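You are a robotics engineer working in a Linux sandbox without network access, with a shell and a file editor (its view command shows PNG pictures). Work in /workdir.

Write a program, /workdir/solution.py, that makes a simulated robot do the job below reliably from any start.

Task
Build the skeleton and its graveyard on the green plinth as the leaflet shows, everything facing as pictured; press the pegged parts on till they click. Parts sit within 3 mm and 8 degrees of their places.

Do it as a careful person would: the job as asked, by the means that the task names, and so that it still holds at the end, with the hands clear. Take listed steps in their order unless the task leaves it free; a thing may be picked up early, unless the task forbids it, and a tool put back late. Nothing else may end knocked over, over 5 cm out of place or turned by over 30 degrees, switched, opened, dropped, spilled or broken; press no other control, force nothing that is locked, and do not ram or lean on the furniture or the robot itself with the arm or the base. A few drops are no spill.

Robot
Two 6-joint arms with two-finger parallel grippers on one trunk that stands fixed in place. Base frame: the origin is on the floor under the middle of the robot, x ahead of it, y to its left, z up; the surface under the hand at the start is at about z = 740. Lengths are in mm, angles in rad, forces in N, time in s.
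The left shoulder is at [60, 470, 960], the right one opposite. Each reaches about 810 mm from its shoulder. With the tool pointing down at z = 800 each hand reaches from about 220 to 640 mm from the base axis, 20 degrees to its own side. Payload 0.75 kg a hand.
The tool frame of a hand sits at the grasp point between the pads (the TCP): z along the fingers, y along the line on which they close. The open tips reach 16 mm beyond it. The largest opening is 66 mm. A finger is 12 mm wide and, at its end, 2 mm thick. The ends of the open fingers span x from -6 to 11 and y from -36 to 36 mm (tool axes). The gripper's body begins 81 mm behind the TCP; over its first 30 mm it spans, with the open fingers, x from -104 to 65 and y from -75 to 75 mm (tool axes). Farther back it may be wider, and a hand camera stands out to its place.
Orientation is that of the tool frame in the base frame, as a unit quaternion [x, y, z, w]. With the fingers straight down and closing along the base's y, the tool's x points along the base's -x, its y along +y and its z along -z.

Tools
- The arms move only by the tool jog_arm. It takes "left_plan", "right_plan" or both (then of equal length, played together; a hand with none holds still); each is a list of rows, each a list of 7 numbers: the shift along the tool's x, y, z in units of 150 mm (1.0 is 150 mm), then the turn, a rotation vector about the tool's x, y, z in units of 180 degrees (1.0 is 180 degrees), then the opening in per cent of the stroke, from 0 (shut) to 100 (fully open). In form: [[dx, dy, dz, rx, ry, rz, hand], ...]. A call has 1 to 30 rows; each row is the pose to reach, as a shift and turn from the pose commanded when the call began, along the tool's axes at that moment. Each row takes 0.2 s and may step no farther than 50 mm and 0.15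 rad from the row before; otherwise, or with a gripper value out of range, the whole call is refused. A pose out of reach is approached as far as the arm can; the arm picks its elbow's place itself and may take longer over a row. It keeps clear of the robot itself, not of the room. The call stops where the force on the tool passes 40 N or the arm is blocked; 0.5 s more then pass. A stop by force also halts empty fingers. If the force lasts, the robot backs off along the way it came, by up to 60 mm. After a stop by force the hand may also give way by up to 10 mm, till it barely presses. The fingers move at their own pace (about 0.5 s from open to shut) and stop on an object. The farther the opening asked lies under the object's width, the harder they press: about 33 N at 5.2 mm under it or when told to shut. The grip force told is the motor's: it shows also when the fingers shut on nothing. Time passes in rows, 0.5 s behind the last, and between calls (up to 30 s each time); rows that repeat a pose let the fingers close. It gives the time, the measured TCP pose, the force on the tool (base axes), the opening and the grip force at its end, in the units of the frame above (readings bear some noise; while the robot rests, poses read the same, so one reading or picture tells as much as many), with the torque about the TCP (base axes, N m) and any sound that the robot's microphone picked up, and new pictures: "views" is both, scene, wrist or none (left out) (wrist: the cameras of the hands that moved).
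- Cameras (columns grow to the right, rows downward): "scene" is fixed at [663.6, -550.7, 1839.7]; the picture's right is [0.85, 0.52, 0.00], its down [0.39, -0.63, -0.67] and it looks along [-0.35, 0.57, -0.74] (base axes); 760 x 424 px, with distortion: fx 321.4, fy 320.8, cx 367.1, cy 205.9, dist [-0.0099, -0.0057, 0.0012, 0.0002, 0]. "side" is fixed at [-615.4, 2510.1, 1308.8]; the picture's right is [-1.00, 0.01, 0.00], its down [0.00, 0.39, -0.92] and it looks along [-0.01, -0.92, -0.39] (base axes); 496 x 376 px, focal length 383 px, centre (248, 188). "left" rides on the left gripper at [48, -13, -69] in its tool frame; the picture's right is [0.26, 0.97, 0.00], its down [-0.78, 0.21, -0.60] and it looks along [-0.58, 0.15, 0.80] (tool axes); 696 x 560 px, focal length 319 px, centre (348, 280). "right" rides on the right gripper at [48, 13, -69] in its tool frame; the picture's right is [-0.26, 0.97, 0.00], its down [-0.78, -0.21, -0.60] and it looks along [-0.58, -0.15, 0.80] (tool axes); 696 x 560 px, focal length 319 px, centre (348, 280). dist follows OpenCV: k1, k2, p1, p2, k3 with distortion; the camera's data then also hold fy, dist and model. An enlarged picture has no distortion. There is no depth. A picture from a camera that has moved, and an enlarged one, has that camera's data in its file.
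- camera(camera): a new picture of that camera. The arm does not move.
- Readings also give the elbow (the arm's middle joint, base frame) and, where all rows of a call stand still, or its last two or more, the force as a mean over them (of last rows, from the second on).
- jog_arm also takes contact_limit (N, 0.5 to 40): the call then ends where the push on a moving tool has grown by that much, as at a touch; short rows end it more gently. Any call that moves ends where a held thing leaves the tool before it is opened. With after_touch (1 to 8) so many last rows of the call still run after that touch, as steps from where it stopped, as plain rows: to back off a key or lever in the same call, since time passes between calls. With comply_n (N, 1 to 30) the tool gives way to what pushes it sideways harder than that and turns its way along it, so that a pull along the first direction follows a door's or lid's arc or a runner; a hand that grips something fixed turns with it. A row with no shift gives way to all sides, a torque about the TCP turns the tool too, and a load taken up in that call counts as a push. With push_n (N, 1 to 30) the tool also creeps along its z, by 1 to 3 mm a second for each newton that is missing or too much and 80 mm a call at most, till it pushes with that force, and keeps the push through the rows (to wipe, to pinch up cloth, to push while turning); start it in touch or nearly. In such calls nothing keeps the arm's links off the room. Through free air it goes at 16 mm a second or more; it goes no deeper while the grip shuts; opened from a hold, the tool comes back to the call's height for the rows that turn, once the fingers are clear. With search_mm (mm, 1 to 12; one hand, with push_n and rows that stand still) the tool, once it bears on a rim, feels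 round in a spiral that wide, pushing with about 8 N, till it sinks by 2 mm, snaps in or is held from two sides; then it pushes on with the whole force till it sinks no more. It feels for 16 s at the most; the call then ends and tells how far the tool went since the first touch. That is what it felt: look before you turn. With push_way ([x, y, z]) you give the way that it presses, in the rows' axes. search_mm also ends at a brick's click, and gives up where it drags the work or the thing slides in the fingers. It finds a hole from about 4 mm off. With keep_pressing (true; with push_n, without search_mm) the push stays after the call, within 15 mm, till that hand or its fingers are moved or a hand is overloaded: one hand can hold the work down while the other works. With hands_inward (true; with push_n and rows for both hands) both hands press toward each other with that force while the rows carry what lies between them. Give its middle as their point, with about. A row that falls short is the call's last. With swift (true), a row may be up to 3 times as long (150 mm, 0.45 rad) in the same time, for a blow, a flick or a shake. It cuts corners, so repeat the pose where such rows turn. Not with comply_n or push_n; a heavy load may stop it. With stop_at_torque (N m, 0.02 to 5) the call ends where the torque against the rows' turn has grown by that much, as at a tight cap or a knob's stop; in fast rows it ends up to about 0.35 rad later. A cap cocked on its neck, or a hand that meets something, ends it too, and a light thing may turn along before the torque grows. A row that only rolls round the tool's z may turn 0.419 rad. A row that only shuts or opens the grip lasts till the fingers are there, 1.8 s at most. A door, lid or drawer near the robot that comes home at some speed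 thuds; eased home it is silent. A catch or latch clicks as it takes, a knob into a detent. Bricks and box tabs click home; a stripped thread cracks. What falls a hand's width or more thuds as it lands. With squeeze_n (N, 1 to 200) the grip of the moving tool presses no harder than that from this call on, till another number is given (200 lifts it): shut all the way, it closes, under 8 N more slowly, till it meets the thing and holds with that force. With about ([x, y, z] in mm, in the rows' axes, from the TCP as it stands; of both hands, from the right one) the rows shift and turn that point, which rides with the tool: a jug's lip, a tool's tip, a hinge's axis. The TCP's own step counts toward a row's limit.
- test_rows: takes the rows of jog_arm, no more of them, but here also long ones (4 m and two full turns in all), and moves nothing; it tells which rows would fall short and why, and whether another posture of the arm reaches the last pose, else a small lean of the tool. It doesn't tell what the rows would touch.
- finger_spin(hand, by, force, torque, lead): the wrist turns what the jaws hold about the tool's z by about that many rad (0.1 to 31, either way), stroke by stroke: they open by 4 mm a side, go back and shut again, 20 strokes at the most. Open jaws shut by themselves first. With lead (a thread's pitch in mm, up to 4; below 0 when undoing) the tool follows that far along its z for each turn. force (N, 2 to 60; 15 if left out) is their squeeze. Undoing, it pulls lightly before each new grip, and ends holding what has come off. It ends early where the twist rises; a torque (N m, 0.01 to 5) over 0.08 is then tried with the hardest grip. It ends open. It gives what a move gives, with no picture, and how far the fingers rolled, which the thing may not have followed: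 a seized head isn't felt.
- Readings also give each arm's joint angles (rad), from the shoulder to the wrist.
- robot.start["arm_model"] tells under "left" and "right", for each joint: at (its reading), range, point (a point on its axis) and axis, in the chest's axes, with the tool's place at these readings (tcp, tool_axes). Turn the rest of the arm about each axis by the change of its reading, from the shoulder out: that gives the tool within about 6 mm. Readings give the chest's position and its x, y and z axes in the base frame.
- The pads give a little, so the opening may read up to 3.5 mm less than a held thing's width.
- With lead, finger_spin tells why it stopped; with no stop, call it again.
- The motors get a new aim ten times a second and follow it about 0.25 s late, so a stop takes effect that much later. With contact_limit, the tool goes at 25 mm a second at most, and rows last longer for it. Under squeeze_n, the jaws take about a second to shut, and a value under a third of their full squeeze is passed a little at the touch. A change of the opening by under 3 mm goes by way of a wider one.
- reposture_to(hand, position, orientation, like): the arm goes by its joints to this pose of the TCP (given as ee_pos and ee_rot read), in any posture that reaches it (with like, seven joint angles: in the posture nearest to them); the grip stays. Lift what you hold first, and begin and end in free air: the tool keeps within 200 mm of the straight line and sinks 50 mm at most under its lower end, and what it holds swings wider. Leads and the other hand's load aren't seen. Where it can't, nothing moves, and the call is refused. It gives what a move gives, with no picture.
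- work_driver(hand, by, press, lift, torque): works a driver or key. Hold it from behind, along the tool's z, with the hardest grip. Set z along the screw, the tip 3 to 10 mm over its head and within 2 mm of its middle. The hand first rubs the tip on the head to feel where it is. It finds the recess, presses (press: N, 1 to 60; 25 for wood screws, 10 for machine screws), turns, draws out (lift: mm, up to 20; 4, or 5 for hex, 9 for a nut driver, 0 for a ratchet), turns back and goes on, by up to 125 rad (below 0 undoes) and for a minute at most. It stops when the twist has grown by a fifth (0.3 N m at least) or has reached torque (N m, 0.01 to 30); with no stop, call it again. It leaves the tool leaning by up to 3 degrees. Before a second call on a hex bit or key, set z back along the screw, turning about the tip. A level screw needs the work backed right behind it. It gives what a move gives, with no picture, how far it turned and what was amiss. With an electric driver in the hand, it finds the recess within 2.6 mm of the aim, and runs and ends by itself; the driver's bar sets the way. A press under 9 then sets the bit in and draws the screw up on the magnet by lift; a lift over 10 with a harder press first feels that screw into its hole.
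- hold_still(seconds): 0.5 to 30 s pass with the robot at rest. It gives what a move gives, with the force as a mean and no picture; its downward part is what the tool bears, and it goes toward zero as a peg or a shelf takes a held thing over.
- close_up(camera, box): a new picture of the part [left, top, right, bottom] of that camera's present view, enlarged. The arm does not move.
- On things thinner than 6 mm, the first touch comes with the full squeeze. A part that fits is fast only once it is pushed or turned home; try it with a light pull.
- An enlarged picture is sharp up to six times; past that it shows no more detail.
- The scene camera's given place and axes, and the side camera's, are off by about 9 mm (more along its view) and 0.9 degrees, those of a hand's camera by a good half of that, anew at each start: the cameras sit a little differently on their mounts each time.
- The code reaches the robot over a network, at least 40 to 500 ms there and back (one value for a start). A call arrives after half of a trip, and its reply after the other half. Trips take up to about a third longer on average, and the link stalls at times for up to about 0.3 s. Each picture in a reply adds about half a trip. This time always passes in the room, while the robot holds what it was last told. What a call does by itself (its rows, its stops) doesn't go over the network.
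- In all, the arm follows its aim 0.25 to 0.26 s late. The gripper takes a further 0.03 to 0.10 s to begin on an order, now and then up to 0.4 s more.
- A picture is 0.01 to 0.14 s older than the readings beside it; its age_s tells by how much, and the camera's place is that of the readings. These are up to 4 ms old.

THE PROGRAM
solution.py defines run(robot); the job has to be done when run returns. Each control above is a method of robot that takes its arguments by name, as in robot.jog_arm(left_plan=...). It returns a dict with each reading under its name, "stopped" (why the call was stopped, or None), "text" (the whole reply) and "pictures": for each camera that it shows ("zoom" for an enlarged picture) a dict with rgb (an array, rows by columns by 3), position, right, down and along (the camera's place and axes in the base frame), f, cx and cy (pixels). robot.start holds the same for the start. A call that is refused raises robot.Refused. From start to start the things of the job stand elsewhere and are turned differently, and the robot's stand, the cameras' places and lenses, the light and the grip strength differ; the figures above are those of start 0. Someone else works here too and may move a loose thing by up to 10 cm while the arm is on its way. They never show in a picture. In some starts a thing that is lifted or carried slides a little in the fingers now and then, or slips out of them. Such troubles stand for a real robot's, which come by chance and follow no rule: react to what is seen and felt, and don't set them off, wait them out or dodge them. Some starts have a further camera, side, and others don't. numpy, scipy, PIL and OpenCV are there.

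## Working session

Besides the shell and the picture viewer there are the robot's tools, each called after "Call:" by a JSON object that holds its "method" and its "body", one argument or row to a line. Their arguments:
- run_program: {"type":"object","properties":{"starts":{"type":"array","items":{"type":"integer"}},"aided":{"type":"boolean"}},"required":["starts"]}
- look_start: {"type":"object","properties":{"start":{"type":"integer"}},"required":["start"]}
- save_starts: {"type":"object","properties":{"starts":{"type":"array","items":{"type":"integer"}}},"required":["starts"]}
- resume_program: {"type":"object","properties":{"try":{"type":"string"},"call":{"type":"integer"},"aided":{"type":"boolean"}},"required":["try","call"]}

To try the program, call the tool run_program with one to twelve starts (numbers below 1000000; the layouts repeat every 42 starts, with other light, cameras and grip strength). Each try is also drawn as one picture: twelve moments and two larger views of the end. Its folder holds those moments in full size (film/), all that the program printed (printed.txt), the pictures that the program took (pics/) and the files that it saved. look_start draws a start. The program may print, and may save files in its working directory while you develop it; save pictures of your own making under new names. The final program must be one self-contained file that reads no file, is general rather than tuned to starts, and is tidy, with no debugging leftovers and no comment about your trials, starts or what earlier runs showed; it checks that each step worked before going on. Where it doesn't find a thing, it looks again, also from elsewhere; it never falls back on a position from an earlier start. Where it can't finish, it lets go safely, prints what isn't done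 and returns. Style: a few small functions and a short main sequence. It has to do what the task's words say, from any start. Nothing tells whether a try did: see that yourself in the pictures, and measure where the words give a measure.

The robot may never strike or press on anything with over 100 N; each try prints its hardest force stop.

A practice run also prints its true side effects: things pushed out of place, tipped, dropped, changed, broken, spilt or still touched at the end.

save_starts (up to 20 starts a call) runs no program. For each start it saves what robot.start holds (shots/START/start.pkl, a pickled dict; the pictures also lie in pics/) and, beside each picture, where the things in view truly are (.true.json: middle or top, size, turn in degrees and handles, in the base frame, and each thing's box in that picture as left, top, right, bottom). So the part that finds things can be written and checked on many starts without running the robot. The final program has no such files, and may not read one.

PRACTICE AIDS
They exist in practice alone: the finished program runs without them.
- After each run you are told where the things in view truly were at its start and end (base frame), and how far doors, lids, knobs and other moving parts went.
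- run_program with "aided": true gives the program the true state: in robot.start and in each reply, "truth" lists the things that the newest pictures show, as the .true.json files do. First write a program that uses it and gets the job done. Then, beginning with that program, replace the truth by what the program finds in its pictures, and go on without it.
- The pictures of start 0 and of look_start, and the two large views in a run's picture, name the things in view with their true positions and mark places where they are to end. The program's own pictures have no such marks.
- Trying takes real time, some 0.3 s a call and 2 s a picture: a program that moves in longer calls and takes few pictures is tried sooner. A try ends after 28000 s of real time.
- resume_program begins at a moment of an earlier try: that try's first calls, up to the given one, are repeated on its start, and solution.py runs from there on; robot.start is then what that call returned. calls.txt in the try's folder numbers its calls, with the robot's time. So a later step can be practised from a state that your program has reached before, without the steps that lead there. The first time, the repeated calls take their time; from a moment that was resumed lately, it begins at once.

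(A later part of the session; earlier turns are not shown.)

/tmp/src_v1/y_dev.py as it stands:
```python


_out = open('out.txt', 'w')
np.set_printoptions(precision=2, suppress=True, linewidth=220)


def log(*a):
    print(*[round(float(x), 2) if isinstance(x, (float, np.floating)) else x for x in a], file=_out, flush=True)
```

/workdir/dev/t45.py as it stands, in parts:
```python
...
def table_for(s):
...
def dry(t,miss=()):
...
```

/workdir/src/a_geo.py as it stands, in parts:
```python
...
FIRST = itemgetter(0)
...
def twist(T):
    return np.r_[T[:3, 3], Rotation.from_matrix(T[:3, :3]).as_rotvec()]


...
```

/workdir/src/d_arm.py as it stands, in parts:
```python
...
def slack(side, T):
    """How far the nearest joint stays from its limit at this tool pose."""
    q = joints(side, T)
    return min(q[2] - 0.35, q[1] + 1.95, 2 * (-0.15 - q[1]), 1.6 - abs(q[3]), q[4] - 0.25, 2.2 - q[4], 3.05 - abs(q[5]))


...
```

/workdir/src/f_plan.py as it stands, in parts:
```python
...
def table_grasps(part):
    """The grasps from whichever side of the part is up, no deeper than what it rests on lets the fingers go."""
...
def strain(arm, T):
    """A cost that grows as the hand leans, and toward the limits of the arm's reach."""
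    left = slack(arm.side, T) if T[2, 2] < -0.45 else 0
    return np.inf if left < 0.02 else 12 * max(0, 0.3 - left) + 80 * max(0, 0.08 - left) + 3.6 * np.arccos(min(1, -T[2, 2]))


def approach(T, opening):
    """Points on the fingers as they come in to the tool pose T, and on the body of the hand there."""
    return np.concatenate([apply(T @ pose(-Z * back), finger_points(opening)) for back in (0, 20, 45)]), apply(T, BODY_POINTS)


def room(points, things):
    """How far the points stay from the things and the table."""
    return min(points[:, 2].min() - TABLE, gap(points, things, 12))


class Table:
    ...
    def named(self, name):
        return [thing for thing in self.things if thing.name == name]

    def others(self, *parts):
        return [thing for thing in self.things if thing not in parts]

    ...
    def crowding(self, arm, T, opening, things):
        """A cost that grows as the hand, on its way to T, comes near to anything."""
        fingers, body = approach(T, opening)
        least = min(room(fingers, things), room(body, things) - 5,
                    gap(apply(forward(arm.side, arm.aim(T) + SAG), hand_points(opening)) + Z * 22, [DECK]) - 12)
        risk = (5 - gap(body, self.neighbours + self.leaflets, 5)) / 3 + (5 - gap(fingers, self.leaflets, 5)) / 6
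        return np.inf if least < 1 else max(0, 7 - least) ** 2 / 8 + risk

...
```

```bash
cd /workdir; cat src/g_find.py src/i_main.py src/y_dev.py
```

```text
# ---------------------------------------------------------------- finding things

STANDING, TUMBLED = (4, 4, 2, 0.015, 0.015, 0.1), (4, 4, 4, 0.1, 0.1, 0.1)  # how far a pose may be from its guess
BLACK = ('fence', 'raven', 'hat')


def channels(view):
    return np.moveaxis(cv2.GaussianBlur(view.image, (0, 0), 1.5), 2, 0)


def green_patch(view):
    """The area and the middle of the largest green patch on the table that could be the plinth."""
    r, g, b = channels(view)
    labels = cv2.connectedComponents(np.uint8((g > 1.02 * r) & (g > 1.12 * b) & (g > 0.3) & (view.free > 0)))[1]
    patches = [(0, None)]
    for k in np.argsort(-np.bincount(labels.ravel())[1:])[:4] + 1:
        hull = cv2.convexHull(view.ground(np.argwhere(labels == k)[::5, ::-1], TABLE + 13)[:, :2].astype('f'))
        (x, y), sides, _ = cv2.minAreaRect(hull)
        if max(sides) < 260 and min(sides) > 70 and x < 680:
            patches.append((cv2.contourArea(hull), (x, y)))
    return max(patches, key=lambda patch: patch[0])


def blue_mat(views):
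    """The least and the greatest x and y of the mat."""
    points = []
    for view in views:
        r, g, b = channels(view)
        blue = cv2.morphologyEx(np.uint8((b > 1.08 * r) & (g > 1.05 * r) & (b > 0.3) & (view.free > 0)), cv2.MORPH_OPEN, np.ones((7, 7)))
        ground = view.ground(np.argwhere(blue)[::7, ::-1], TABLE)
        points.append(ground[norm(ground - view.camera[:3, 3], axis=1) < 600, :2])
    cells, hits = np.unique(np.concatenate(points) // 5, axis=0, return_counts=True)
    if (hits > 2).sum() < 1000:
        raise Trouble('the mat is not to be seen')
    return np.percentile(cells[hits > 2] * 5 + 2.5, [0.5, 99.5], axis=0)


def lookouts(arm, roll=0.0):
    """Tool poses from which the arm's camera sees its half of the table."""
    poses = []
    for x, y in ((250, 370), (250, 100), (470, 100), (470, 370)):
        target = np.array([x, y * arm.outward, TABLE])
        away = np.arctan2(*(target - SHOULDER[arm.side])[1::-1])
        tries = (tool_looking_at(arm, target, 400, slanted(away, slope), roll, -0.5) for slope in rad([0, 10, 20, 30]))
        poses += [T for T in tries if slack(arm.side, T) > 0.15][:1]
    return poses


def tour(table, near, roll=0.0):
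    """Takes the hands from lookout to lookout, the nearest first, and gives each arm with its view."""
    stops = [(arm, T) for arm in table.arms for T in lookouts(arm, roll)]
    for arm, T in stops if near is None else sorted(stops, key=lambda stop: norm(stop[1][:2, 3] - near)):
        table.park(arm.other)
        arm.travel(T)
        yield arm, arm.look()


def sights(table, view, known, seen):
    """Places on and near the mat, other than those seen, where more shows than the known things; the most striking first."""
    dx, dy = (cv2.Sobel(view.image, -1, i, 1 - i, scale=1 / 8) for i in (1, 0))
    weight = cv2.erode(view.free, np.ones((5, 5))) * ~view.covered(known, 4) / ((dx * dx + dy * dy).sum(2) + 0.03 ** 2)
    xx, xy, yy = (cv2.GaussianBlur(weight * products.sum(2), (0, 0), 9) for products in (dx * dx, dx * dy, dy * dy))
    corners = (xx + yy) / 2 - np.hypot((xx - yy) / 2, xy)
    peaks = np.argwhere((corners == cv2.dilate(corners, np.ones((21, 21)))) & (corners > 0.07))
    places = view.ground(peaks[np.argsort(-corners[tuple(peaks.T)]), ::-1], TABLE + 18)
    inside = ((places[:, :2] > table.mat[0] - [50, 130]) & (places[:, :2] < table.mat[1] + [90, 130])).all(1)
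    for place in places[inside & (unit(view.camera[:3, 3] - places)[:, 2] > 0.8)]:
        if all(norm(place - other) > 18 for other in seen):
            seen.append(place)
            yield place


def has_colour(view, part, T):
    """Whether the colour that shows where the part is taken to be could be its own."""
    pixels = view.image[view.covered([Thing(part.shape, T)]) & (view.free > 0)]
    r, g, b = np.median(pixels, axis=0) if len(pixels) else (0, 0, 1)
    if part.name in BLACK:
        return r < 0.72 and b < 1.15 * r
    return r > 0.6 and b < 1.08 * r and (r > 1.2 * g and r > 1.6 * b) == (part.name == 'pumpkin')


def recognise(table, view, part, guesses, radius, by_colour=False):
    """The best fit of the part near any of the guessed poses, facing any way."""
    others, spread = table.others(part), STANDING if all(map(upright, guesses)) else TUMBLED
    fits = search(view, part.shape, guesses, radius, spread, others, keep=6 + len(guesses) // 80, blur=5)
    fits = [fit for fit in fits if not by_colour or has_colour(view, part, fit.T)] or [Fit(guesses[0])]
    if fits[0].score > 0.4 and part.name not in ALIKE:
        fits = [refine(view, part.shape, fits[0].T @ pose(turn=Z * a), spread, others, (4, 3, 3)) for a in rad(np.arange(0, 360, 45))]
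    return max(fits, key=lambda fit: fit.evidence)


def lowered(view, T, drop):
    """T moved along the line of sight, where a picture tells least, so that it sinks by about so much."""
    ray = 0.025 * (T[:3, 3] - view.camera[:3, 3])
    return pose(-drop * ray * ray[2] / (1 + ray[2] ** 2)) @ T


def rested(table, view, thing, T):
    """The pose T, as found in the view, with the thing at rest on what lies under it."""
    def height(T):
        points = apply(T, shape.corners)
        return (points[:, 2] - table.floor(points, thing)).min()

    shape = thing.shape
    for down in shape.undersides[shape.undersides @ -T[2, :3] > 0.99][:1]:
        T = T @ pose(shape.middle) @ swing(down, -T[2, :3]) @ pose(-shape.middle)
    T = lowered(view, T, height(T))
    return raised(T, -height(T))


def find_standing(table, parts):
    """Finds the parts that stand about, from enlarged pictures of whatever is not known."""
    best = {part: Fit(None) for part in parts}
    for roll, enough in ((0, 0.58), (0.8, 0.5), (-0.8, 0.45)):
        seen = []
        for arm, view in tour(table, None, roll):
            for place in sights(table, view, table.things, seen):
                if gap(place[None], [part for part in parts if part not in best]) > 15:
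                    zoom = close_look(arm, place + box(120, 120, 0, 0), 0)
                    fits = {part: recognise(table, zoom, part, part.turned(flat(*place[:2], TABLE)), 32, by_colour=True) for part in best}
                    part = max(fits, key=lambda part: fits[part].evidence)
                    log('  sight', place[:2], *[f'{p.name[:3]} {f.score:.2f}/{f.evidence:.0f}' for p, f in fits.items() if f.length])
                    best[part] = max(best[part], fits[part], key=lambda fit: fit.evidence)
                for part in [part for part in best if best[part].score > enough]:
                    part.put(level(best.pop(part).T))
                    table.things.append(part)
                    log('found', part.name, twist(part.T) * D)
                if not best:
                    return
    raise Missing(*best)


def fallen_poses(table, view, part, place):
    """The poses in which a lost part may show at that place."""
    spot = view.ground(view.pixel(place), table.floor(place[None], part)[0] + 8)[0] - Z * 8
    resting = [T for rest in part.rests() for T in part.turned(part.shape.laid(rest, spot))]
    return resting + [base.T @ seat for seat, base in part.seats]


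def find_again(table, part):
    """Finds a part that has been dropped, knocked or moved: in a seat, or at rest in any attitude."""
    table.things, near, best = table.others(part), part.middle, (Fit(None), None)
    for roll, enough in ((0, 0.62), (0.8, 0.55), (-0.8, 0.5)):
        seen = []
        for arm, view in tour(table, near[:2], roll):
            places = sights(table, view, [thing for thing in table.things if thing.name not in TOPS], seen)
            for place in sorted(places, key=lambda place: norm(place - near)):
                zoom = close_look(arm, place + box(140, 140, 0, 0), 0)
                fit = recognise(table, zoom, part, fallen_poses(table, zoom, part, place), 36)
                log('  sight', place[:2], fit.score, fit.length / part.shape.radius, fit.evidence, -fit.T[2, :3])
                arm.robot.note('fit', name=part.name, T=fit.T)  # DEV
                if fit.length > 3 * part.shape.radius and fit.evidence > best[0].evidence:
                    best = fit, zoom
                if best[0].score > 0.72:
                    break
            if best[0].score > enough:
                T = best[0].T
                seats = [(seat, base) for seat, base in part.seats if any(norm(twist(inv(P) @ T) * [1, 1, 1, 40, 40, 40]) < 9 for P in part.alike(base.T @ seat))]
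                part.put(*seats[-1] if seats else [rested(table, best[1], part, T)])
                log('found again', part.name, part.base, part.middle, -part.T[2, :3])
                return table.things.append(part)
    raise Missing(part)


def find_large(table, base, views):
    """Finds the plinth, the tray or the rack, with all that sits on it, in the first view that shows it well."""
    shape, best = joined(table.borne_by(base), base.T), Fit(None)
    for view in views:
        middle = view.ground(view.centre - [0, 0.4 * view.f], TABLE)[0]
        fit = search(view, shape, base.turned(pose(middle)), 200, (6, 6, 4, 0.02, 0.02, 0.1), keep=6, blur=4)[0]
        best = max(best, fit, key=lambda fit: (fit.score > 0.5, fit.evidence))
        if best.score > 0.66 and best.length > 6 * shape.radius:
            break
    log('found', base.name, best.score, best.length / shape.radius, twist(best.T) * D if best.score else '')
    if best.score < 0.5:
        raise Lost(base)
    base.put(level(best.T))


def survey(table):
    """Learns the arms' errors and where all the parts are."""
    for arm in table.arms:
        if not measure_mount(arm, arm.robot.start['pictures'][arm.side]):
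            table.park(arm)
            measure_mount(arm, arm.robot.camera(camera=arm.side)['pictures'][arm.side])
    table.calibration.forget_plinth()
    looks = list(tour(table, None))
    around = max((green_patch(view) for _, view in looks), key=lambda patch: patch[0])[1]
    if not around:
        raise Trouble('not found: plinth')
    for arm in table.arms[::-1]:
        table.park(arm.other)
        calibrate(arm, around)
    for arm, view in looks:
        view.camera = arm.calibration.camera(arm.side, view.q, arm.nominal)
    views = [view for _, view in looks]
    table.lay_out(blue_mat(views))
    table.things = [Part('plinth', table.calibration.plinth())]
    arm.robot.note('cal', x=arm.calibration.x, P=arm.calibration.P)  # DEV
    for name, members in PACKED.items():
        holder = Part(name, np.eye(4))
        table.things += [holder] + [Part(member, place, holder) for member, place in members]
        find_large(table, holder, chain(views, (view for _, view in tour(table, None, 0.8))))
    find_standing(table, [Part(name) for name in PEGGED])
    return True


# ---------------------------------------------------------------- the job

def clear_hands(table):
    """Notes what has slipped out of the fingers, opens those that hold nothing, and takes the hands aside."""
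    for arm in table.arms:
        if arm.emptied:
            table.lost.append(arm.held)
            arm.held.put(level(arm.held.T))
            arm.held = None
    for arm in table.arms:
        if not arm.held and not arm.opening:
            let_go(arm)
    table.park(*table.arms)


def put_down_loads(table):
    for arm in table.arms:
        if arm.held:
            set_down(table, arm, table.free_goal(arm))


def recover(table):
    """Gets the hands clear after a trouble, and looks for what was lost."""
    clear_hands(table)
    while table.lost:
        thing = table.lost[0]
        if thing.base in table.arms:
            put_down_loads(table)
        if thing.name in TOPS:
            find_large(table, thing, (view for _, view in tour(table, thing.T[:2, 3], 0.8 * (table.setbacks % 3 - 1))))
        else:
            find_again(table, thing)
        table.lost = [other for other in table.lost if other is not thing]


def insist(table, step, *details):
    """Repeats a step till it tells that it is done."""
    trouble, table.tried, table.setbacks = None, [], 0
    for _ in range(16):
        try:
            if trouble:
                recover(table)
            trouble = None
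            if step(table, *details):
                return
        except (Trouble, table.arms[0].robot.Refused) as error:
            log('TROUBLE', repr(error))
            trouble, table.setbacks = error, table.setbacks + 1
            table.lost += error.args if isinstance(error, Lost) else []
    raise trouble or Trouble('the tries ran out')


def bring_plinth(table):
    """Sets the plinth where both hands reach and see it well, after clearing that place."""
    put_down_loads(table)
    plinth, = table.named('plinth')
    holders = [thing for thing in table.things if thing.name in PACKED]
    stations = [flat(max(310, table.mat[0, 0] + 65) + dx, dy, TABLE, FORWARD) for dx in (0, -20) for dy in (0, 20, -20, 40, -40)]
    station = Thing(PLINTH, max(stations, key=lambda T: gap(apply(T, PLINTH.some), holders, 20)))
    off = twist(inv(station.T) @ plinth.T)
    blockers = [thing for thing in table.things if thing.name in PEGGED and gap(thing.corners, [station]) < 15]
    if norm(off[:2]) < 20 and abs(off[5]) < rad(8):
        return True
    if blockers:
        if not any(ferry(table, thing, free_goals(table, thing, [station])) for thing in blockers):
            make_room(table, blockers[0])
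    elif not ferry(table, plinth, [(station.T, 0)]):
        make_room(table, plinth)


def fetch(table, part, seats):
    """Gets the part into a hand that can take it to one of the seats, or at least to a handier place."""
    if not upright(part.base.origin if part.base in table.arms else part.T):
        if hand_over(table, part, seats):
            return
    else:
        put_down_loads(table)
        limit = 5 if part.name in PEGGED and part not in table.ferried else np.inf
        plan = table.plan(part, seat_grasps(part), [(T, 0) for T in seats], limit)
        if plan:
            return take(table, part, *plan)
    if table.ferried.count(part) % 3 == 2 or not ferry(table, part, free_goals(table, part)):
        make_room(table, part)
    table.ferried.append(part)


def add_part(table, part, base, seat):
    """Takes the next step toward the part's seat on the base; tells whether it is there."""
    if part.base in table.arms and part.base.goal is not None:
        fit_in(table, part.base, base, seat)
    elif part.base is not base:
        fetch(table, part, part.alike(base.T @ seat))
    return part.base is base


def build(table, todo):
    insist(table, survey)
    insist(table, bring_plinth)
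    while todo:
        name, base, seat = todo[0]
        checkpoint(table, name, todo)  # DEV
        part = next(part for part in table.named(name) if part.stack[-1].name != 'plinth')
        insist(table, add_part, part, table.named(base)[0], seat)
        todo.pop(0)


def run(robot):
    table, todo = Table(robot), list(STEPS)
    try:
        build(table, todo)
    except Exception as error:
        print(f'Stopped by {error!r}. Not built in:', ', '.join(name for name, _, _ in todo))
    for step in (clear_hands, put_down_loads, clear_hands):
        with suppress(Trouble, robot.Refused):
            step(table)


_out = open('out.txt', 'w')
np.set_printoptions(precision=1, suppress=True, linewidth=220)


def log(*a):
    print(*[round(float(x), 2) if isinstance(x, (float, np.floating)) else x for x in a], file=_out, flush=True)


def said(reply):
    return ' | '.join(l for l in reply['text'].split('\n') if l and not l.startswith(('left_', 'right_', 'chest', 'clock')))[:400]

D = np.array([1, 1, 1, 57.3, 57.3, 57.3])
```

```bash
cd /workdir; cat src/h_hands.py; cat dev/m10.py dev/m11.py dev/m11a.py dev/t45.py
```

```text
# ---------------------------------------------------------------- taking and setting down

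def locate(table, arm, thing):
    """Measures where a thing that rests on the table is, with all that it bears."""
    borne = table.borne_by(thing)
    view = close_look(arm, np.concatenate([part.corners for part in borne]), 60)
    if thing.name in TOPS:
        guesses = [thing.T @ pose(turn=Z * a) for a in rad([-5, 0, 5])]
        fit = search(view, joined(borne, thing.T), guesses, 25, STANDING, table.others(*borne), keep=6, blur=5)[0]
    else:
        fit = recognise(table, view, thing, thing.turned(thing.T), 25)
    log('  locate', thing.name, fit.score, fit.length / thing.shape.radius, twist(inv(thing.T) @ fit.T) * D)
    arm.robot.note('fit', name=thing.name, T=fit.T)  # DEV
    if fit.score < 0.45 or fit.length < 2 * thing.shape.radius:
        raise Lost(thing)
    thing.put(rested(table, view, thing, fit.T))


def locate_held(arm, part):
    """Measures where the part that the other hand holds is."""
    giver, view = arm.other, close_look(arm, part.corners, 40)
    swung = [giver.tool @ pose(PAD, Y * angle) @ pose(-PAD) @ part.place for angle in rad(np.arange(-24, 25, 8))]
    fit = search(view, part.shape, swung, 15, TUMBLED, [hand(giver.tool, giver.width + 3)], view.camera[:3, :2].T, keep=10, blur=5)[0]
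    log('  locate held', part.name, fit.score, fit.length / part.shape.radius, twist(inv(part.T) @ fit.T) * D)
    arm.robot.note('fit', name=part.name, T=fit.T)  # DEV
    if fit.score < 0.35:
        raise Lost(part)
    part.put(inv(giver.tool) @ fit.T, giver)


def sighted(table, arm, part, T):
    """The part's pose as the hand's camera sees it, near T."""
    things = [*table.others(part), hand(arm.other.tool, arm.other.width + 3)]
    things = [Thing(other.shape, T @ inv(part.T) @ other.T) for other in things]
    view = close_look(arm, apply(T, part.shape.corners), 18)
    fit = search(view, part.shape, [T], 4, STANDING if upright(T) else (4, 4, 4, 0.03, 0.03, 0.03), things, keep=3, blur=5)[0]
    log('  sighted', part.name, fit.score, twist(inv(T) @ fit.T) * D)
    arm.robot.note('fit', name=part.name, T=fit.T)  # DEV
    if fit.score < 0.33:
        raise Lost(part)
    return lowered(view, fit.T, (apply(fit.T, part.shape.middle) - part.middle)[2])


def pinched(H, grasp):
    """The part's pose H in the hand, once the pads have centred and squared it."""
    off = twist(pose(-PAD) @ H @ grasp.T @ pose(PAD)) * [1, 0, 1, 0, 1, 0]
    return nudged(pose(PAD), off) @ pose(-PAD) @ inv(grasp.T)


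def take(table, part, arm, grasp, goal=None):
    """Grips the part and lifts it a little, or takes it over from the other hand; the goal is a seat that the grasp suits."""
    arm.opening, arm.grasp, arm.goal, planned = grasp.opening, grasp, goal, part.T @ grasp.T
    offered = part.base is arm.other
    arm.travel(planned @ pose(-Z * ((110 if part.name == 'plinth' else 65) + 15 * (table.setbacks % 3))))
    if offered:
        locate_held(arm, part)
    else:
        locate(table, arm, part.stack[-1])
    moved = twist(inv(planned) @ part.T @ grasp.T)
    if norm(moved[:3]) > 18 or norm(moved[3:]) > rad(12):
        raise Trouble(f'the {part.name} stands otherwise than was thought')
    T = sighted(table, arm, part, part.T)
    arm.move(T @ grasp.T @ pose(-Z * 24), 2)
    T = sighted(table, arm, part, T)
    low = not (offered or upright(T))
    arm.move(raised(T, -1.5 * low) @ grasp.T, 1, pace=10, free=not low)
    H = pinched(inv(arm.tool) @ T, grasp)
    arm.grip(0)
    log('  width', arm.width, grasp.width, twist(H @ grasp.T)[:3])
    if abs(arm.width - grasp.width + 1.5) > 3.5:
        raise Lost(part)
    arm.held, arm.origin = part, T
    part.put(H, arm)
    if offered:
        let_go(arm.other)
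    else:
        arm.move(raised(arm.tool, 8 if part.name == 'plinth' else 18), pace=4, free=False)


def let_go(arm):
    arm.held = None
    arm.grip(min(OPEN, arm.grasp.width + 8))
    arm.move(arm.tool @ pose(-Z * 45), pace=10, free=False)


def low_way(table, arm, goal):
    """Joint readings that carry the held part over the goal, as low as the things on the way allow."""
    part, start = arm.held, level(arm.held.T)
    turn, shift = twist(inv(start) @ goal)[5], goal[:3, 3] - start[:3, 3]
    for height, angle, lag in product((8, 35, 60, 85), (turn, turn - 2 * np.pi * np.sign(turn)), (1, 0.5, 2)):
        shares = eased(max(norm(shift) / 10, abs(angle) / 0.07, 1))
        poses = [pose(shift * s + Z * height) @ start @ pose(turn=Z * angle * s ** lag) @ inv(part.place) for s in [0, *shares]]
        path = arm.line(arm.tool, poses[0], 8) + [arm.aim(T) for T in poses]
        if (min(slack(arm.side, T) for T in poses) > 0.04 and abs(np.diff(path, axis=0)).max() < 0.5
                and gap(np.concatenate([apply(T, arm.points) for T in poses]), table.others(part)) > 10 and arm.allows(path)):
            log('  low way', height, angle, lag)
            return path


def set_down(table, arm, goal):
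    """Puts the held part down on the table at the goal."""
    part = arm.held
    path = low_way(table, arm, goal) if part.name == 'plinth' else None
    if path:
        arm.follow(path, free=False)
    else:
        arm.travel(raised(goal, 14) @ inv(part.place))
    arm.move(raised(goal, 7) @ inv(part.place), 1.5, pace=8)
    arm.move(raised(goal, -2.5) @ inv(part.place), pace=2, free=False)
    log('  set down', twist(inv(goal) @ part.T) * D)
    part.put(goal)
    let_go(arm)


def free_goals(table, part, reserved=()):
    """Goals on the mat, off the part's place: upright and best facing forward if it can stand, and as it lies if it has fallen."""
    forward_facing = [T[:3, 0] for T in part.alike(flat(0, 0, 0, FORWARD))]
    goals = [(T, cost + 1 - max(forward_facing @ T[:3, 0])) for T, cost in table.spots(part, np.eye(4), reserved) if part.name in PEGGED]
    goals += [(T, cost + 5) for T, cost in table.spots(part, part.T, reserved) if not upright(T)]
    return [(T, cost) for T, cost in goals if norm(twist(inv(part.T) @ T) * [1, 1, 1, 50, 50, 50]) > 30]


def ferry(table, part, goals):
    """Takes a part to one of the goals on the table; tells whether a hand could."""
    plan = table.plan(part, table_grasps(part), goals) if goals else None
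    if plan:
        arm, grasp, goal = plan
        take(table, part, arm, grasp)
        set_down(table, arm, goal)
    return bool(plan)


def make_room(table, part):
    """Takes one of the loose parts away from round a part that no hand can get at."""
    zone = Thing(Shape([drum(170, 170, 0, 80)], step=50), level(part.T))
    loose = [thing for thing in table.others(part) if thing.name in PEGGED and not thing.base and gap(thing.middle[None], [zone]) < 0]
    loose.sort(key=lambda thing: norm(thing.middle - part.middle))
    if not any(ferry(table, thing, free_goals(table, thing, [zone])) for thing in loose):
        raise Trouble(f'no hand can get at the {part.name}')


def hand_over(table, part, seats):
    """Picks a fallen part up and passes it to the other hand, which stands it up or keeps it for its seat; tells whether it could."""
    stands = part.name in PEGGED
    goals = [T for T, _ in table.spots(part, np.eye(4))[:8:2]] if stands else seats[:2]
    if part.base not in table.arms:
        plan = table.plan_handover(part, table.holds(part, table_grasps(part), [part.T]), goals)
        if not plan:
            return False
        take(table, part, plan[0].arm, plan[0].grasp)
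    arm = part.base
    plan = table.plan_handover(part, [Hold(0, arm, arm.grasp._replace(T=inv(part.place)), part.T)], goals)
    if not plan:
        set_down(table, arm, table.free_goal(arm))
        return False
    _, taker, meeting = plan
    arm.travel(meeting @ inv(part.place))
    take(table, part, taker.arm, taker.grasp, None if stands else taker.T)
    taker.arm.origin = taker.T
    table.park(arm)
    if stands:
        set_down(table, taker.arm, taker.T)
    return True


# ---------------------------------------------------------------- fitting a part to its seat

def watching_pose(table, watcher, worker, seat, entry):
    """A pose from which the free arm's camera sees the seat well, from another side than the working hand's."""
    things, low, joint = table.others(worker.held), seat @ pose(Z * entry) @ inv(worker.held.place), apply(seat, Z * entry)
    blocks, busy = [*things, DECK, hand(low, worker.width + 4)], worker.body(raised(low, -entry)) + worker.body(raised(low, 35))
    marks = apply(seat, np.r_[box(16, 16, 2, entry + 2), rim(16, 16, entry + 12)])
    own, ranked = unit(joint - (low @ worker.nominal)[:3, 3]), []
    for distance, slope, azimuth in product((210, 270, 340, 420), rad([45, 60, 72]), rad(np.arange(0, 360, 15))):
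        way = slanted(azimuth, slope)
        eye = joint - way * distance
        if norm(eye - SHOULDER[watcher.side]) < 720 and way[1] * watcher.outward < 0.1 and gap(eye[None], [DECK], 40) > 39:
            hidden = np.any([t.shape.hides(apply(inv(t.T), marks), apply(inv(t.T), eye)) for t in blocks], axis=0)
            hidden = hidden.mean() + DECK.shape.hides(apply(inv(DECK.T), marks - Z * 45), apply(inv(DECK.T), eye)).mean() / 3
            tried = sum(way @ other > 0.93 for other in table.tried)
            ranked.append((distance / 200 + 4 * hidden + 3 * (own @ way) ** 2 - slope + 2 * tried, distance, way, azimuth))
    for cost, distance, way, azimuth in sorted(ranked, key=FIRST):
        poses = [tool_looking_at(watcher, joint, distance, way, azimuth + roll) for roll in rad(np.arange(0, 360, 30))]
        for T in sorted(poses, key=lambda T: abs(joints(watcher.side, T)[[3, 5]]).sum()):
            points = apply(T, hand_points(OPEN))
            if (slack(watcher.side, T) > 0.12 and room(points - Z * 18, things) > 11 and gap(points, things) > 25
                    and room(points, [DECK, *table.neighbours, *table.leaflets]) > 11
                    and gap(watcher.limb(T), busy, 41) > 40 and watcher.way(T, 12)):
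                log('  watch', cost, distance, way, joints(watcher.side, T))
                table.tried.append(way)
                return T
    raise Trouble('no hand can watch the seat')


class Fitting:
    """A held part near its seat, as the cameras of both hands see it."""

    def __init__(self, table, arm, base, seat):
        self.table, self.arm, self.watcher, self.part = table, arm, arm.other, arm.held
        self.base, self.seat, self.entry = base, seat, ENTRY[arm.held.name]
        self.built = table.borne_by(base.stack[-1])
        self.bases, self.model, self.inside = {arm: base.T}, joined(self.built, base.T), False

    @property
    def offset(self):
        """The part's pose in the frame of its seat."""
        return inv(self.bases[self.arm] @ self.seat) @ self.part.T

    @property
    def point(self):
        return self.part.T[:3, 3]

    @property
    def height(self):
        return self.offset[2, 3]

    def within(self, height, aside):
        """Whether the part has clicked, or is so near to its seat."""
        return self.arm.clicked or (-2.5 < self.height < height and norm(self.offset[:2, 3]) < aside)

    def tool_at(self, height):
        return self.bases[self.arm] @ self.seat @ pose(Z * height) @ inv(self.part.place)

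    def miss(self, height):
        """The shift, in the base's axes, that brings the part to that height over its seat."""
        return apply(self.bases[self.arm] @ self.seat, Z * height) - self.point

    def hover(self, height):
        if norm(twist(self.offset)[3:]) > rad(1.5) or norm(self.miss(height)) > 7:
            self.arm.move(self.tool_at(height + 1), pace=3)
        for _ in range(4):
            if not -1 < self.height - height < 1.5:
                self.arm.nudge(self.point, self.miss(height), [0, 1, 4])

    def aim(self):
        """Moves sideways till the shoulder alone would lower the part into the mouth of its seat."""
        for k in range(7):
            miss, fall = self.miss(self.entry - 0.5), self.arm.levers(self.point)[:, 1]
            miss -= fall * miss[2] / fall[2]
            if norm(miss) < 0.5 + 0.08 * k:
                break
            self.arm.nudge(self.point, 0.85 * miss, [0, 4])
        log('    aimed', k, self.offset[:3, 3], norm(miss))

    def dip(self):
        """Lowers the part by the shoulder, with a few newtons at most."""
        arm, lever = self.arm, -self.arm.levers(self.point)[2, 1]
        for force in (0, 4, 6, 8):
            command, lead = arm.command.copy(), max(force * lever / STIFFNESS[1], (self.height - self.entry + 2.5) / lever)
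            command[1] = arm.q[1] + arm.bias[1] + arm.band[1] + lead
            arm.ramp(command)
            log('    dip', force, self.offset[:3, 3])
            if self.height < self.entry - 2.2 or arm.clicked:
                break

    def peck(self):
        """One try at the mouth of the seat."""
        self.hover(self.entry + 2.5)
        self.aim()
        self.measure()
        self.aim()
        self.dip()
        self.inside = self.within(self.entry - 2.2, 3)
        self.measure()

    def press(self):
        """Pushes the part home, a pegged one till it clicks."""
        arm, pegged = self.arm, self.part.name in PEGGED
        if not arm.clicked:
            arm.nudge(self.point, self.miss(0), [0, 1, 4], free=False)
        for force in (2, 4, 6, 8, 11, 14, 17):
            if arm.clicked or (not pegged and force > 2 and self.height < 0.6) or self.height < -3 or norm(self.offset[:2, 3]) > 4:
                break
            arm.push(self.point, -Z * force)
            log('    press', force, twist(self.offset) * D, arm.force, arm.width)
        arm.push(self.point, 0 * Z)

    def work_in(self):
        """Pecks and presses till the part is home; tells whether it is."""
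        for _ in range(5):
            if self.inside:
                self.press()
                self.measure()
                if self.within(1.5, 2):
                    return True
            self.peck()

    def blocks(self, eye, tool):
        """What may hide the work from that hand's camera, apart from the work itself."""
        shift = self.bases[eye] @ inv(self.base.T)
        things = [Thing(thing.shape, shift @ thing.T) for thing in self.table.others(self.part, *self.built)]
        return things + [DECK, hand(tool, self.arm.width + 3)] * (eye is self.watcher)

    def lock_on(self, eye, radius):
        """Finds the whole work roughly in a wide picture; tells whether it did."""
        guess = self.bases.setdefault(eye, self.bases[self.arm])
        view = close_look(eye, apply(guess, self.model.corners), 10 + radius)
        fit = search(view, self.model, [guess @ pose(turn=Z * a) for a in rad([-3, 0, 3])], radius, (6, 6, 6, 0.02, 0.02, 0.05),
                     self.blocks(eye, self.arm.tool) + [self.part], axes=view.camera[:3, :2].T, keep=6, blur=5)[0]
        log('  lock', eye.side, fit.score, fit.length, twist(inv(guess) @ fit.T) * D)
        eye.robot.note('fit', name=self.base.name, T=fit.T)  # DEV
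        found = fit.score > 0.35 and fit.length > 150
        if found:
            self.bases[eye] = fit.T
        return found

    def measure(self, radius=3):
        """Finds the seat and the held part in the pictures of both hands."""
        arm, part, base = self.arm, self.part, self.base
        loose = np.array([radius / 2] * 3 + [0.015, 0.015, 0.03])
        state = Filter(np.r_[loose, 2, 0.8, 2, 0.02, 0.06, 0.02, loose])

        def poses(x):
            own, far = nudged(self.bases[arm], x), nudged(self.bases[self.watcher], x[12:])
            held = arm.tool @ nudged(pose(PAD), x[6:]) @ pose(-PAD) @ part.place
            return own, held, far, far @ inv(own) @ held

        def find(view, j, shape, radius, things, floor):
            guess = poses(state.x)[j]
            fit = search(view, shape, [guess], radius, (3, 3, 3, 0.02, 0.02, 0.04), things, axes=view.camera[:3, :2].T, keep=3, blur=5)[0]
            if j == 3 and fit.score < 0.5:
                swung = [poses(state.x + angle * np.eye(18)[10])[j] for angle in rad(np.arange(-30, 31, 6))]
                other = search(view, shape, swung, 12, (3, 3, 3, 0.05, 0.05, 0.05), things, axes=view.camera[:3, :2].T, keep=8, blur=5)[0]
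                log('    swung', fit.score, other.score, twist(inv(guess) @ other.T) * D)
                if other.score > max(0.42, fit.score + 0.08):
                    fit, state.P[6:12, 6:12] = other, np.diag([8, 0.8, 8, 0.02, 0.3, 0.02]) ** 2
            good = fit.score > 0.33 and fit.length > 25
            good = good and state.update(lambda x: twist(inv(fit.T) @ poses(x)[j]), fit.noise(view, [floor] * 3 + [0.008] * 3))
            scores.append(f'{fit.score:.2f}' + ('' if good else '!'))  # DEV
            if shape is not self.model: arm.robot.note('fit', j=j, name=part.name if j % 2 else base.name, T=fit.T, guess=guess, back=int(j < 2 and 2 in views))  # DEV
            return good

        def around(j, shape, k):
            """All that may hide a thing from the camera that poses j and j + 1 are for."""
            now = poses(state.x)
            built = [Thing(thing.shape, now[j] @ inv(base.T) @ thing.T) for thing in self.built if k and thing.shape is not shape]
            return blocks[j] + built + [Thing(part.shape, now[j + 1])] * (shape is not part.shape)

        views, blocks, found = {}, {}, {}
        scores = []  # DEV
        for j, eye in ((0, arm), (2, self.watcher)):
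            T, held = poses(state.x)[j:j + 2]
            near = apply(T @ self.seat, box(70, 70, -25, 0))
            views[j], blocks[j] = close_look(eye, np.r_[apply(held, part.shape.corners), near], 6), self.blocks(eye, held @ inv(part.place))
            found[j] = find(views[j], j, self.model, radius, around(j, self.model, 0), 1)
            found[j] |= find(views[j], j, base.shape, 1.5, around(j, base.shape, 1), 0.2)
        for j, reach in ((2, radius + 2), (0, 2)):
            found[j + 1] = find(views[j], j + 1, part.shape, reach, around(j, part.shape, 1), 0.2)
        self.bases[arm], held, self.bases[self.watcher], _ = poses(state.x)
        part.put(inv(arm.tool) @ held, arm)
        log('  measure', twist(self.offset) * D, 'dH', state.x[6:12] * D, 'dB', state.x[:3], state.x[12:15], *scores)
        if not (found[2] and found[3] and (found[0] or found[1])):
            raise Trouble(f'the {part.name} and its seat cannot be made out')
        self.inside = self.within(self.entry - 1.4, 1.6)

    def insert(self):
        """Brings the part over its seat and works it in, watched from one side after the other; tells whether it is in."""
        arm, watcher = self.arm, self.watcher
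        arm.travel(self.tool_at(self.entry + 35 + 15 * (self.table.setbacks % 3)))
        if not self.lock_on(arm, 25):
            raise Lost(self.base.stack[-1])
        arm.move(self.tool_at(self.entry + 18), 2, pace=10)
        arm.clicked, watcher.opening = False, OPEN
        for _ in range(3):
            try:
                watcher.travel(watching_pose(self.table, watcher, arm, self.base.T @ self.seat, self.entry))
                if self.lock_on(watcher, 25):
                    self.measure(6)
                    if self.work_in():
                        return True
            except Trouble as trouble:
                log('  TROUBLE in insert:', trouble)
                if arm.emptied or (arm.unsure or watcher.unsure) and not self.inside:
                    raise
                if arm.clicked or arm.unsure or watcher.unsure:
                    return True
        if self.inside:
            arm.move(self.tool_at(2), pace=2, free=False)
            self.press()
        return self.inside

    def check(self, eye):
        """Whether that hand's camera finds the part, let go of, in its seat."""
        self.lock_on(eye, 6)
        T = self.bases[eye] @ self.seat
        view = close_look(eye, np.r_[apply(T, self.part.shape.corners), apply(T, box(70, 70, -25, 0))], 6)
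        things = [Thing(thing.shape, self.bases[eye] @ inv(self.base.T) @ thing.T) for thing in self.built]
        hidden = self.blocks(eye, self.arm.tool)
        base = refine(view, self.base.shape, self.bases[eye], STANDING, hidden + [Thing(self.part.shape, T)])
        fit = search(view, self.part.shape, [base.T @ self.seat], 3, (3, 3, 3, 0.02, 0.02, 0.04), hidden + things, view.camera[:3, :2].T, 3, 5)[0]
        off = twist(inv(base.T @ self.seat) @ fit.T)
        across = norm(np.cross(off[:3], unit(apply(inv(T), view.camera[:3, 3]))))
        log('  check', eye.side, base.score, fit.score, fit.length, across, off * D)
        self.arm.robot.note('placed', name=self.part.name, T=fit.T)  # DEV
        return fit.score > 0.33 and across < 2.5 and norm(off[3:5]) < rad(6)


def fit_in(table, arm, base, seat):
    """Puts the held part into its seat on the base."""
    part, plinth = arm.held, base.stack[-1]
    seats = [inv(base.T) @ T for T in part.alike(base.T @ seat)]
    fitting = Fitting(table, arm, base, min(seats, key=lambda T: norm(twist(inv(arm.goal) @ base.T @ T)[3:])))
    part.seats.append((seat, base))
    if not fitting.insert():
        raise Trouble(f'the {part.name} would not go in')
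    part.put(seat, base)
    plinth.put(level(fitting.bases[arm] @ inv(base.T) @ plinth.T))
    let_go(arm)
    if not (fitting.check(arm.other) or fitting.check(arm)):
        raise Lost(part)

def run(robot):
    import traceback
    global survey, bring_plinth
    robot = Logged(robot); robot.t0 = _time.time()
    robot.n = globals().get('N0', 0)
    if 'STATE' in globals():
        table, todo = restore(robot, STATE)
        survey, bring_plinth = (lambda t: 0), (lambda t: True)
    else:
        table, todo = Table(robot), list(STEPS)
    try:
        build(table, todo)
        table.park(*table.arms)
    except BaseException as e:
        log(traceback.format_exc()); print('FAILED', repr(e))
    print('left', len(todo), 'real', round(_time.time() - robot.t0))
    robot.camera(camera='scene')

def run(robot):
    """Practice: drops chosen parts on the way."""
    import traceback, os
    global take
    robot = Logged(robot); robot.t0 = _time.time()
    start = int(os.path.basename(os.getcwd()).split('start')[1])
    plan = PLANS[start].split()
    table = Table(robot); drops = [n[:-1] for n in plan if n.endswith('!')]; rng = np.random.default_rng(start + SEED)
    real_take = take
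    def take(table, part, arm, grasp, goal=None):
        real_take(table, part, arm, grasp, goal)
        if part.name in drops and part.name == current[0]:
            drops.remove(part.name)
            end = goal if goal is not None else flat(380, 100 * arm.outward, TABLE, heading(part.T))
            path = arm.way(raised(end, 45) @ grasp.T); k = int(len(path) * rng.uniform(0.1, 0.6)) + 1
            arm.follow(path[:k]); arm.opening = min(OPEN, grasp.width + 10); log('DROP at', part.middle)
            arm.play([q + arm.bias for q in path[k:k + 3]]); arm.grip(0)
            raise Trouble('still held')
    current = [None]
    try:
        insist(table, survey); insist(table, bring_plinth)
        steps = list(STEPS)
        for name in plan:
            step = next(s for s in steps if s[0] == name.strip('!')); steps = [s for s in steps if s is not step]; name, base, seat = step
            checkpoint(table, name, steps); current[0] = name
            part = next(part for part in table.named(name) if part.stack[-1].name != 'plinth')
            try: insist(table, add_part, part, table.named(base)[0], seat)
            except Exception as e:
                log(traceback.format_exc()); print('FAILED', name, repr(e))
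                clear_hands(table); put_down_loads(table); clear_hands(table); table.lost = []
                if name in ('pelvis', 'backbone', 'ribcage', 'skull', 'gravestone'): break
        table.park(*table.arms)
    except BaseException as e:
        log(traceback.format_exc()); print('FAILED', repr(e))
    print('real', round(_time.time() - robot.t0))
    robot.camera(camera='scene')
SEED = 0
PLANS = {17: 'gravestone raven pumpkin!', 19: 'gravestone! raven', 15: 'pelvis! backbone!', 9: 'fence! cross!', 22: 'leg! candle!', 14: 'pelvis backbone ribcage! skull!'}
from lib import *
from lay import truth
import lib,time
# dry run of the planner over all layouts
NAMES={'raven':'raven','pumpkin':'grinning pumpkin','pelvis':'pelvis','backbone':'backbone','ribcage':'ribcage','skull':'grinning skull','hat':'top hat'}
out=[]
def _log(*a):
    if a[0]=='  plan' and a[4]>9: out.append(f'[{a[1][:3]} {a[4]:.0f}]')
lib.log=_log
def table_for(s):
    if '_' in s:
        t=state_table(s,k=0); return t,[]
    s=int(s); t=state_table('035_16',k=0); T=truth(s)+truth(s+42)+truth(s+84)
    g=lambda n:[x for x in T if x['name']==n and -640<x['centre'][1]<520 and x['centre'][0]<680]
    st=np.array(g('gravestone')[0]['centre']); d=np.array([st[0]-486,st[1]+260]).round(-1)
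    t.lay_out(t.mat+d-[50,0])
    put=lambda n,x:t.named(n)[0].put(flat(*x['centre'][:2],TABLE,rad(x['yaw']))@pose(-SHAPES[n].middle*[1,1,0]))
    put('plinth',g('graveyard plinth')[0])
    for n in('tray','rack'): t.named(n)[0].put(pose(np.r_[d-[50,0],0])@t.named(n)[0].T)
    miss=[]
    for n,N in NAMES.items():
        if g(N): put(n,g(N)[0])
        else: miss.append(n); t.named(n)[0].put(flat(400,900,TABLE))
    return t,miss
def fake_take(table,part,arm,grasp,goal=None): fake_take.last=part,grasp; fake_take.done=goal is not None
def fake_set(table,arm,goal):
    part,g=fake_take.last; out.append(f'{part.name[:3]}>'+('' if g.cost<3 else f'(w{g.width})')); part.put(goal)
lib.take,lib.set_down=fake_take,fake_set
def dry(t,miss=()):
    out.clear()
    try:
        for k in range(12):
            if bring_plinth(t): break
        for name,base,seat in STEPS:
            part=next(p for p in t.named(name) if p.stack[-1].name!='plinth'); base=t.named(base)[0]; fake_take.done=False
            for k in range(8):
                if name in miss or fake_take.done: break
                fetch(t,part,part.alike(base.T@seat))
            else: out.append('LOOP '+name)
            part.put(seat,base)
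    except Trouble as e: out.append('FAIL '+str(e))
    return out
if __name__=='__main__':
  for s in sys.argv[1:]:
    t,miss=table_for(s); t0=time.time()
    print(s,*dry(t,miss),round(time.time()-t0),flush=True)
```

```bash
cd /workdir/dev; cat lay.py | head -30; cat > t47.py <<'E'
from t45 import *
t,miss=table_for(sys.argv[1]); name=sys.argv[2]
print(t.mat, miss)
for th in t.things:
    if not th.base: print(th.name, twist(th.T)*D)
print(dry(t,miss))
p=t.named(name)[0]; things=t.others(p)
rows=[]
for arm in t.arms:
    for g in table_grasps(p):
        T=p.T@g.T
        s=strain(arm,T)
        f,b=approach(T,g.opening)
        rows.append((s+g.cost, arm.side, g.width, np.degrees(np.arccos(-T[2,2])).round(), round(slack(arm.side,T),2), round(room(f,things),1), round(room(b,things),1), t.crowding(arm,T,g.opening,things), T[:3,2].round(2)))
rows.sort(key=FIRST)
for r in rows[:30]: print(*r)
E
python t47.py 31 pelvis
```

```text
import json,glob,numpy as np
def truth(s):
    out={}
    for f in glob.glob(f'/workdir/shots/{s}/pics/*.true.json'):
        d=json.load(open(f)); d=d['things'] if isinstance(d,dict) else d
        for t in d: out[(t['name'],tuple(np.round(t['centre'][:2])))]=t
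    return list(out.values())
if __name__=='__main__':
  for s in range(42):
    T=truth(s); g=lambda n:[t for t in T if t['name']==n]
    st=g('gravestone')[0]['centre']; p=g('graveyard plinth')[0]
    print(s,'d',round(st[0]-486),round(st[1]+260),'P',round(p['centre'][0]),round(p['centre'][1]),round(p['yaw']),*[f"{n.split()[-1][:3]} {t['centre'][0]:.0f},{t['centre'][1]:.0f}" for n in('grinning pumpkin','raven','pelvis','backbone','ribcage','grinning skull','top hat') for t in g(n)])
[[ 192.5 -492.5]
 [ 552.5   97.5]] ['hat']
plinth [ 427.   -159.    740.      0.      0.    178.01]
tray [ 437.54 -402.77  740.      0.      0.     -0.6 ]
rack [501.48   4.39 740.     0.     0.    -0.71]
ribcage [ 339.    113.    740.     -0.     -0.   -141.01]
pelvis [537.   -44.   740.     0.     0.   -69.01]
skull [ 312.05  -31.58  740.     -0.     -0.   -174.01]
raven [ 262.79 -282.9   740.      0.      0.      7.  ]
hat [400. 900. 740.   0.   0.   0.]
backbone [ 389.04    9.04  740.     -0.     -0.   -174.01]
pumpkin [ 277. -382.  740.    0.    0.  -30.]
['rib>', 'sku>', 'bac>', 'pli>', 'FAIL no hand can get at the pelvis']
3.256637061435917 right 52 20.0 0.33 -9.5 12.0 inf [ 0.32  0.12 -0.94]
3.4815244214177516 right 52 20.0 0.28 -7.6 12.0 inf [ 0.32  0.12 -0.94]
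3.570796326794896 right 52 25.0 0.43 -9.0 11.8 inf [ 0.39  0.15 -0.91]
3.5707963267948966 right 52 25.0 0.46 -10.3 12.0 inf [ 0.39  0.15 -0.91]
3.8849555921538745 right 52 30.0 0.36 -11.5 12.0 inf [ 0.47  0.18 -0.87]
3.8849555921538785 right 52 30.0 0.38 -10.4 8.6 inf [ 0.47  0.18 -0.87]
4.229176607656855 left 18 45.0 0.18 -11.6 -6.1 inf [ 0.25 -0.66 -0.71]
4.416964537791192 left 18 45.0 0.17 -11.4 -7.2 inf [ 0.25 -0.66 -0.71]
4.632129827983542 left 18 40.0 0.12 -11.3 -3.4 inf [ 0.23 -0.6  -0.77]
4.679537345901993 right 52 15.0 0.16 -8.6 12.0 inf [ 0.24  0.09 -0.97]
4.7258642705153875 right 52 35.0 0.26 -11.4 3.4 inf [ 0.54  0.21 -0.82]
4.927229850955946 right 52 35.0 0.24 -11.4 11.1 inf [ 0.54  0.21 -0.82]
4.97947957929836 left 18 40.0 0.09 -11.2 -10.8 inf [ 0.23 -0.6  -0.77]
5.675147325485907 right 52 15.0 0.08 -6.2 12.0 inf [ 0.24  0.09 -0.97]
6.181362823539833 right 52 40.0 0.16 -11.8 2.7 inf [ 0.6   0.23 -0.77]
6.324338571320209 right 52 40.0 0.15 -11.7 1.7 inf [ 0.6   0.23 -0.77]
6.5132741228718345 left 9.5 40.0 0.31 -11.8 4.0 inf [ 0.23 -0.6  -0.77]
6.599536897769108 left 9.5 40.0 0.29 -10.9 -6.4 inf [ 0.23 -0.6  -0.77]
6.893529477993514 left 9.5 35.0 0.24 -11.9 3.9 inf [ 0.21 -0.54 -0.82]
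7.141617560939145 right 52 45.0 0.11 -11.2 4.8 inf [ 0.66  0.25 -0.71]
7.202259937622062 right 52 45.0 0.1 -11.9 -1.0 inf [ 0.66  0.25 -0.71]
7.273495470637032 left 9.5 35.0 0.21 -10.7 -6.6 inf [ 0.21 -0.54 -0.82]
7.698269132014392 left 9.5 45.0 0.23 -11.1 -10.5 inf [ 0.25 -0.66 -0.71]
7.84694975197578 left 9.5 45.0 0.22 -11.7 1.3 inf [ 0.25 -0.66 -0.71]
7.8861869359067285 left 18 45.0 0.17 -11.6 -6.1 inf [ 0.25 -0.66 -0.71]
7.956334540268445 left 9.5 30.0 0.13 -11.9 11.7 inf [ 0.18 -0.47 -0.87]
8.040697508397923 left 18 45.0 0.15 -11.4 -8.4 inf [ 0.25 -0.66 -0.71]
8.324928970728019 left 18 40.0 0.11 -11.3 -6.3 inf [ 0.23 -0.6  -0.77]
8.642433931707448 left 18 40.0 0.08 -11.2 -10.5 inf [ 0.23 -0.6  -0.77]
9.109912408177161 left 9.5 30.0 0.07 -9.8 -2.2 inf [ 0.18 -0.47 -0.87]
```

Call:
{"method": "look_start", "body": {
  "start": 31
}}

```text
clock: 0.0
left_ee_pos: [350.0, 37.3, 955.5]
left_ee_rot: [0.003, 1.0, 0.01, -0.006]
left_contact_force: [0.6, 0.6, 0.0]
left_wrist_torque: [0.03, -0.01, -0.03]
left_width: 66.0
left_grip_force: 0.1
left_joint angles: [0.981, 0.635, 0.0, 0.97, 0.0, 1.559, 0.974]
left_elbow: [186.0, 282.0, 1166.0]
right_ee_pos: [351.7, -225.4, 1047.3]
right_ee_rot: [0.0, 1.0, -0.007, -0.008]
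right_contact_force: [0.0, -0.2, 0.6]
right_wrist_torque: [0.02, 0.01, -0.03]
right_width: 66.0
right_grip_force: 0.1
right_joint angles: [0.696, 0.086, 0.0, 1.508, 0.0, 1.569, 0.695]
right_elbow: [125.0, -415.0, 1254.1]
chest position: [-0.1, 0.1, 960.0]
chest axes: [[1.0, -0.0002, 0.0], [0.0002, 1.0, 0.0], [0.0, 0.0, 1.0]]
pictures: runs/036_start31/pics/000_scene.png, runs/036_start31/pics/000_right.png, runs/036_start31/pics/000_left.png, runs/036_start31/pics/000_side.png
```

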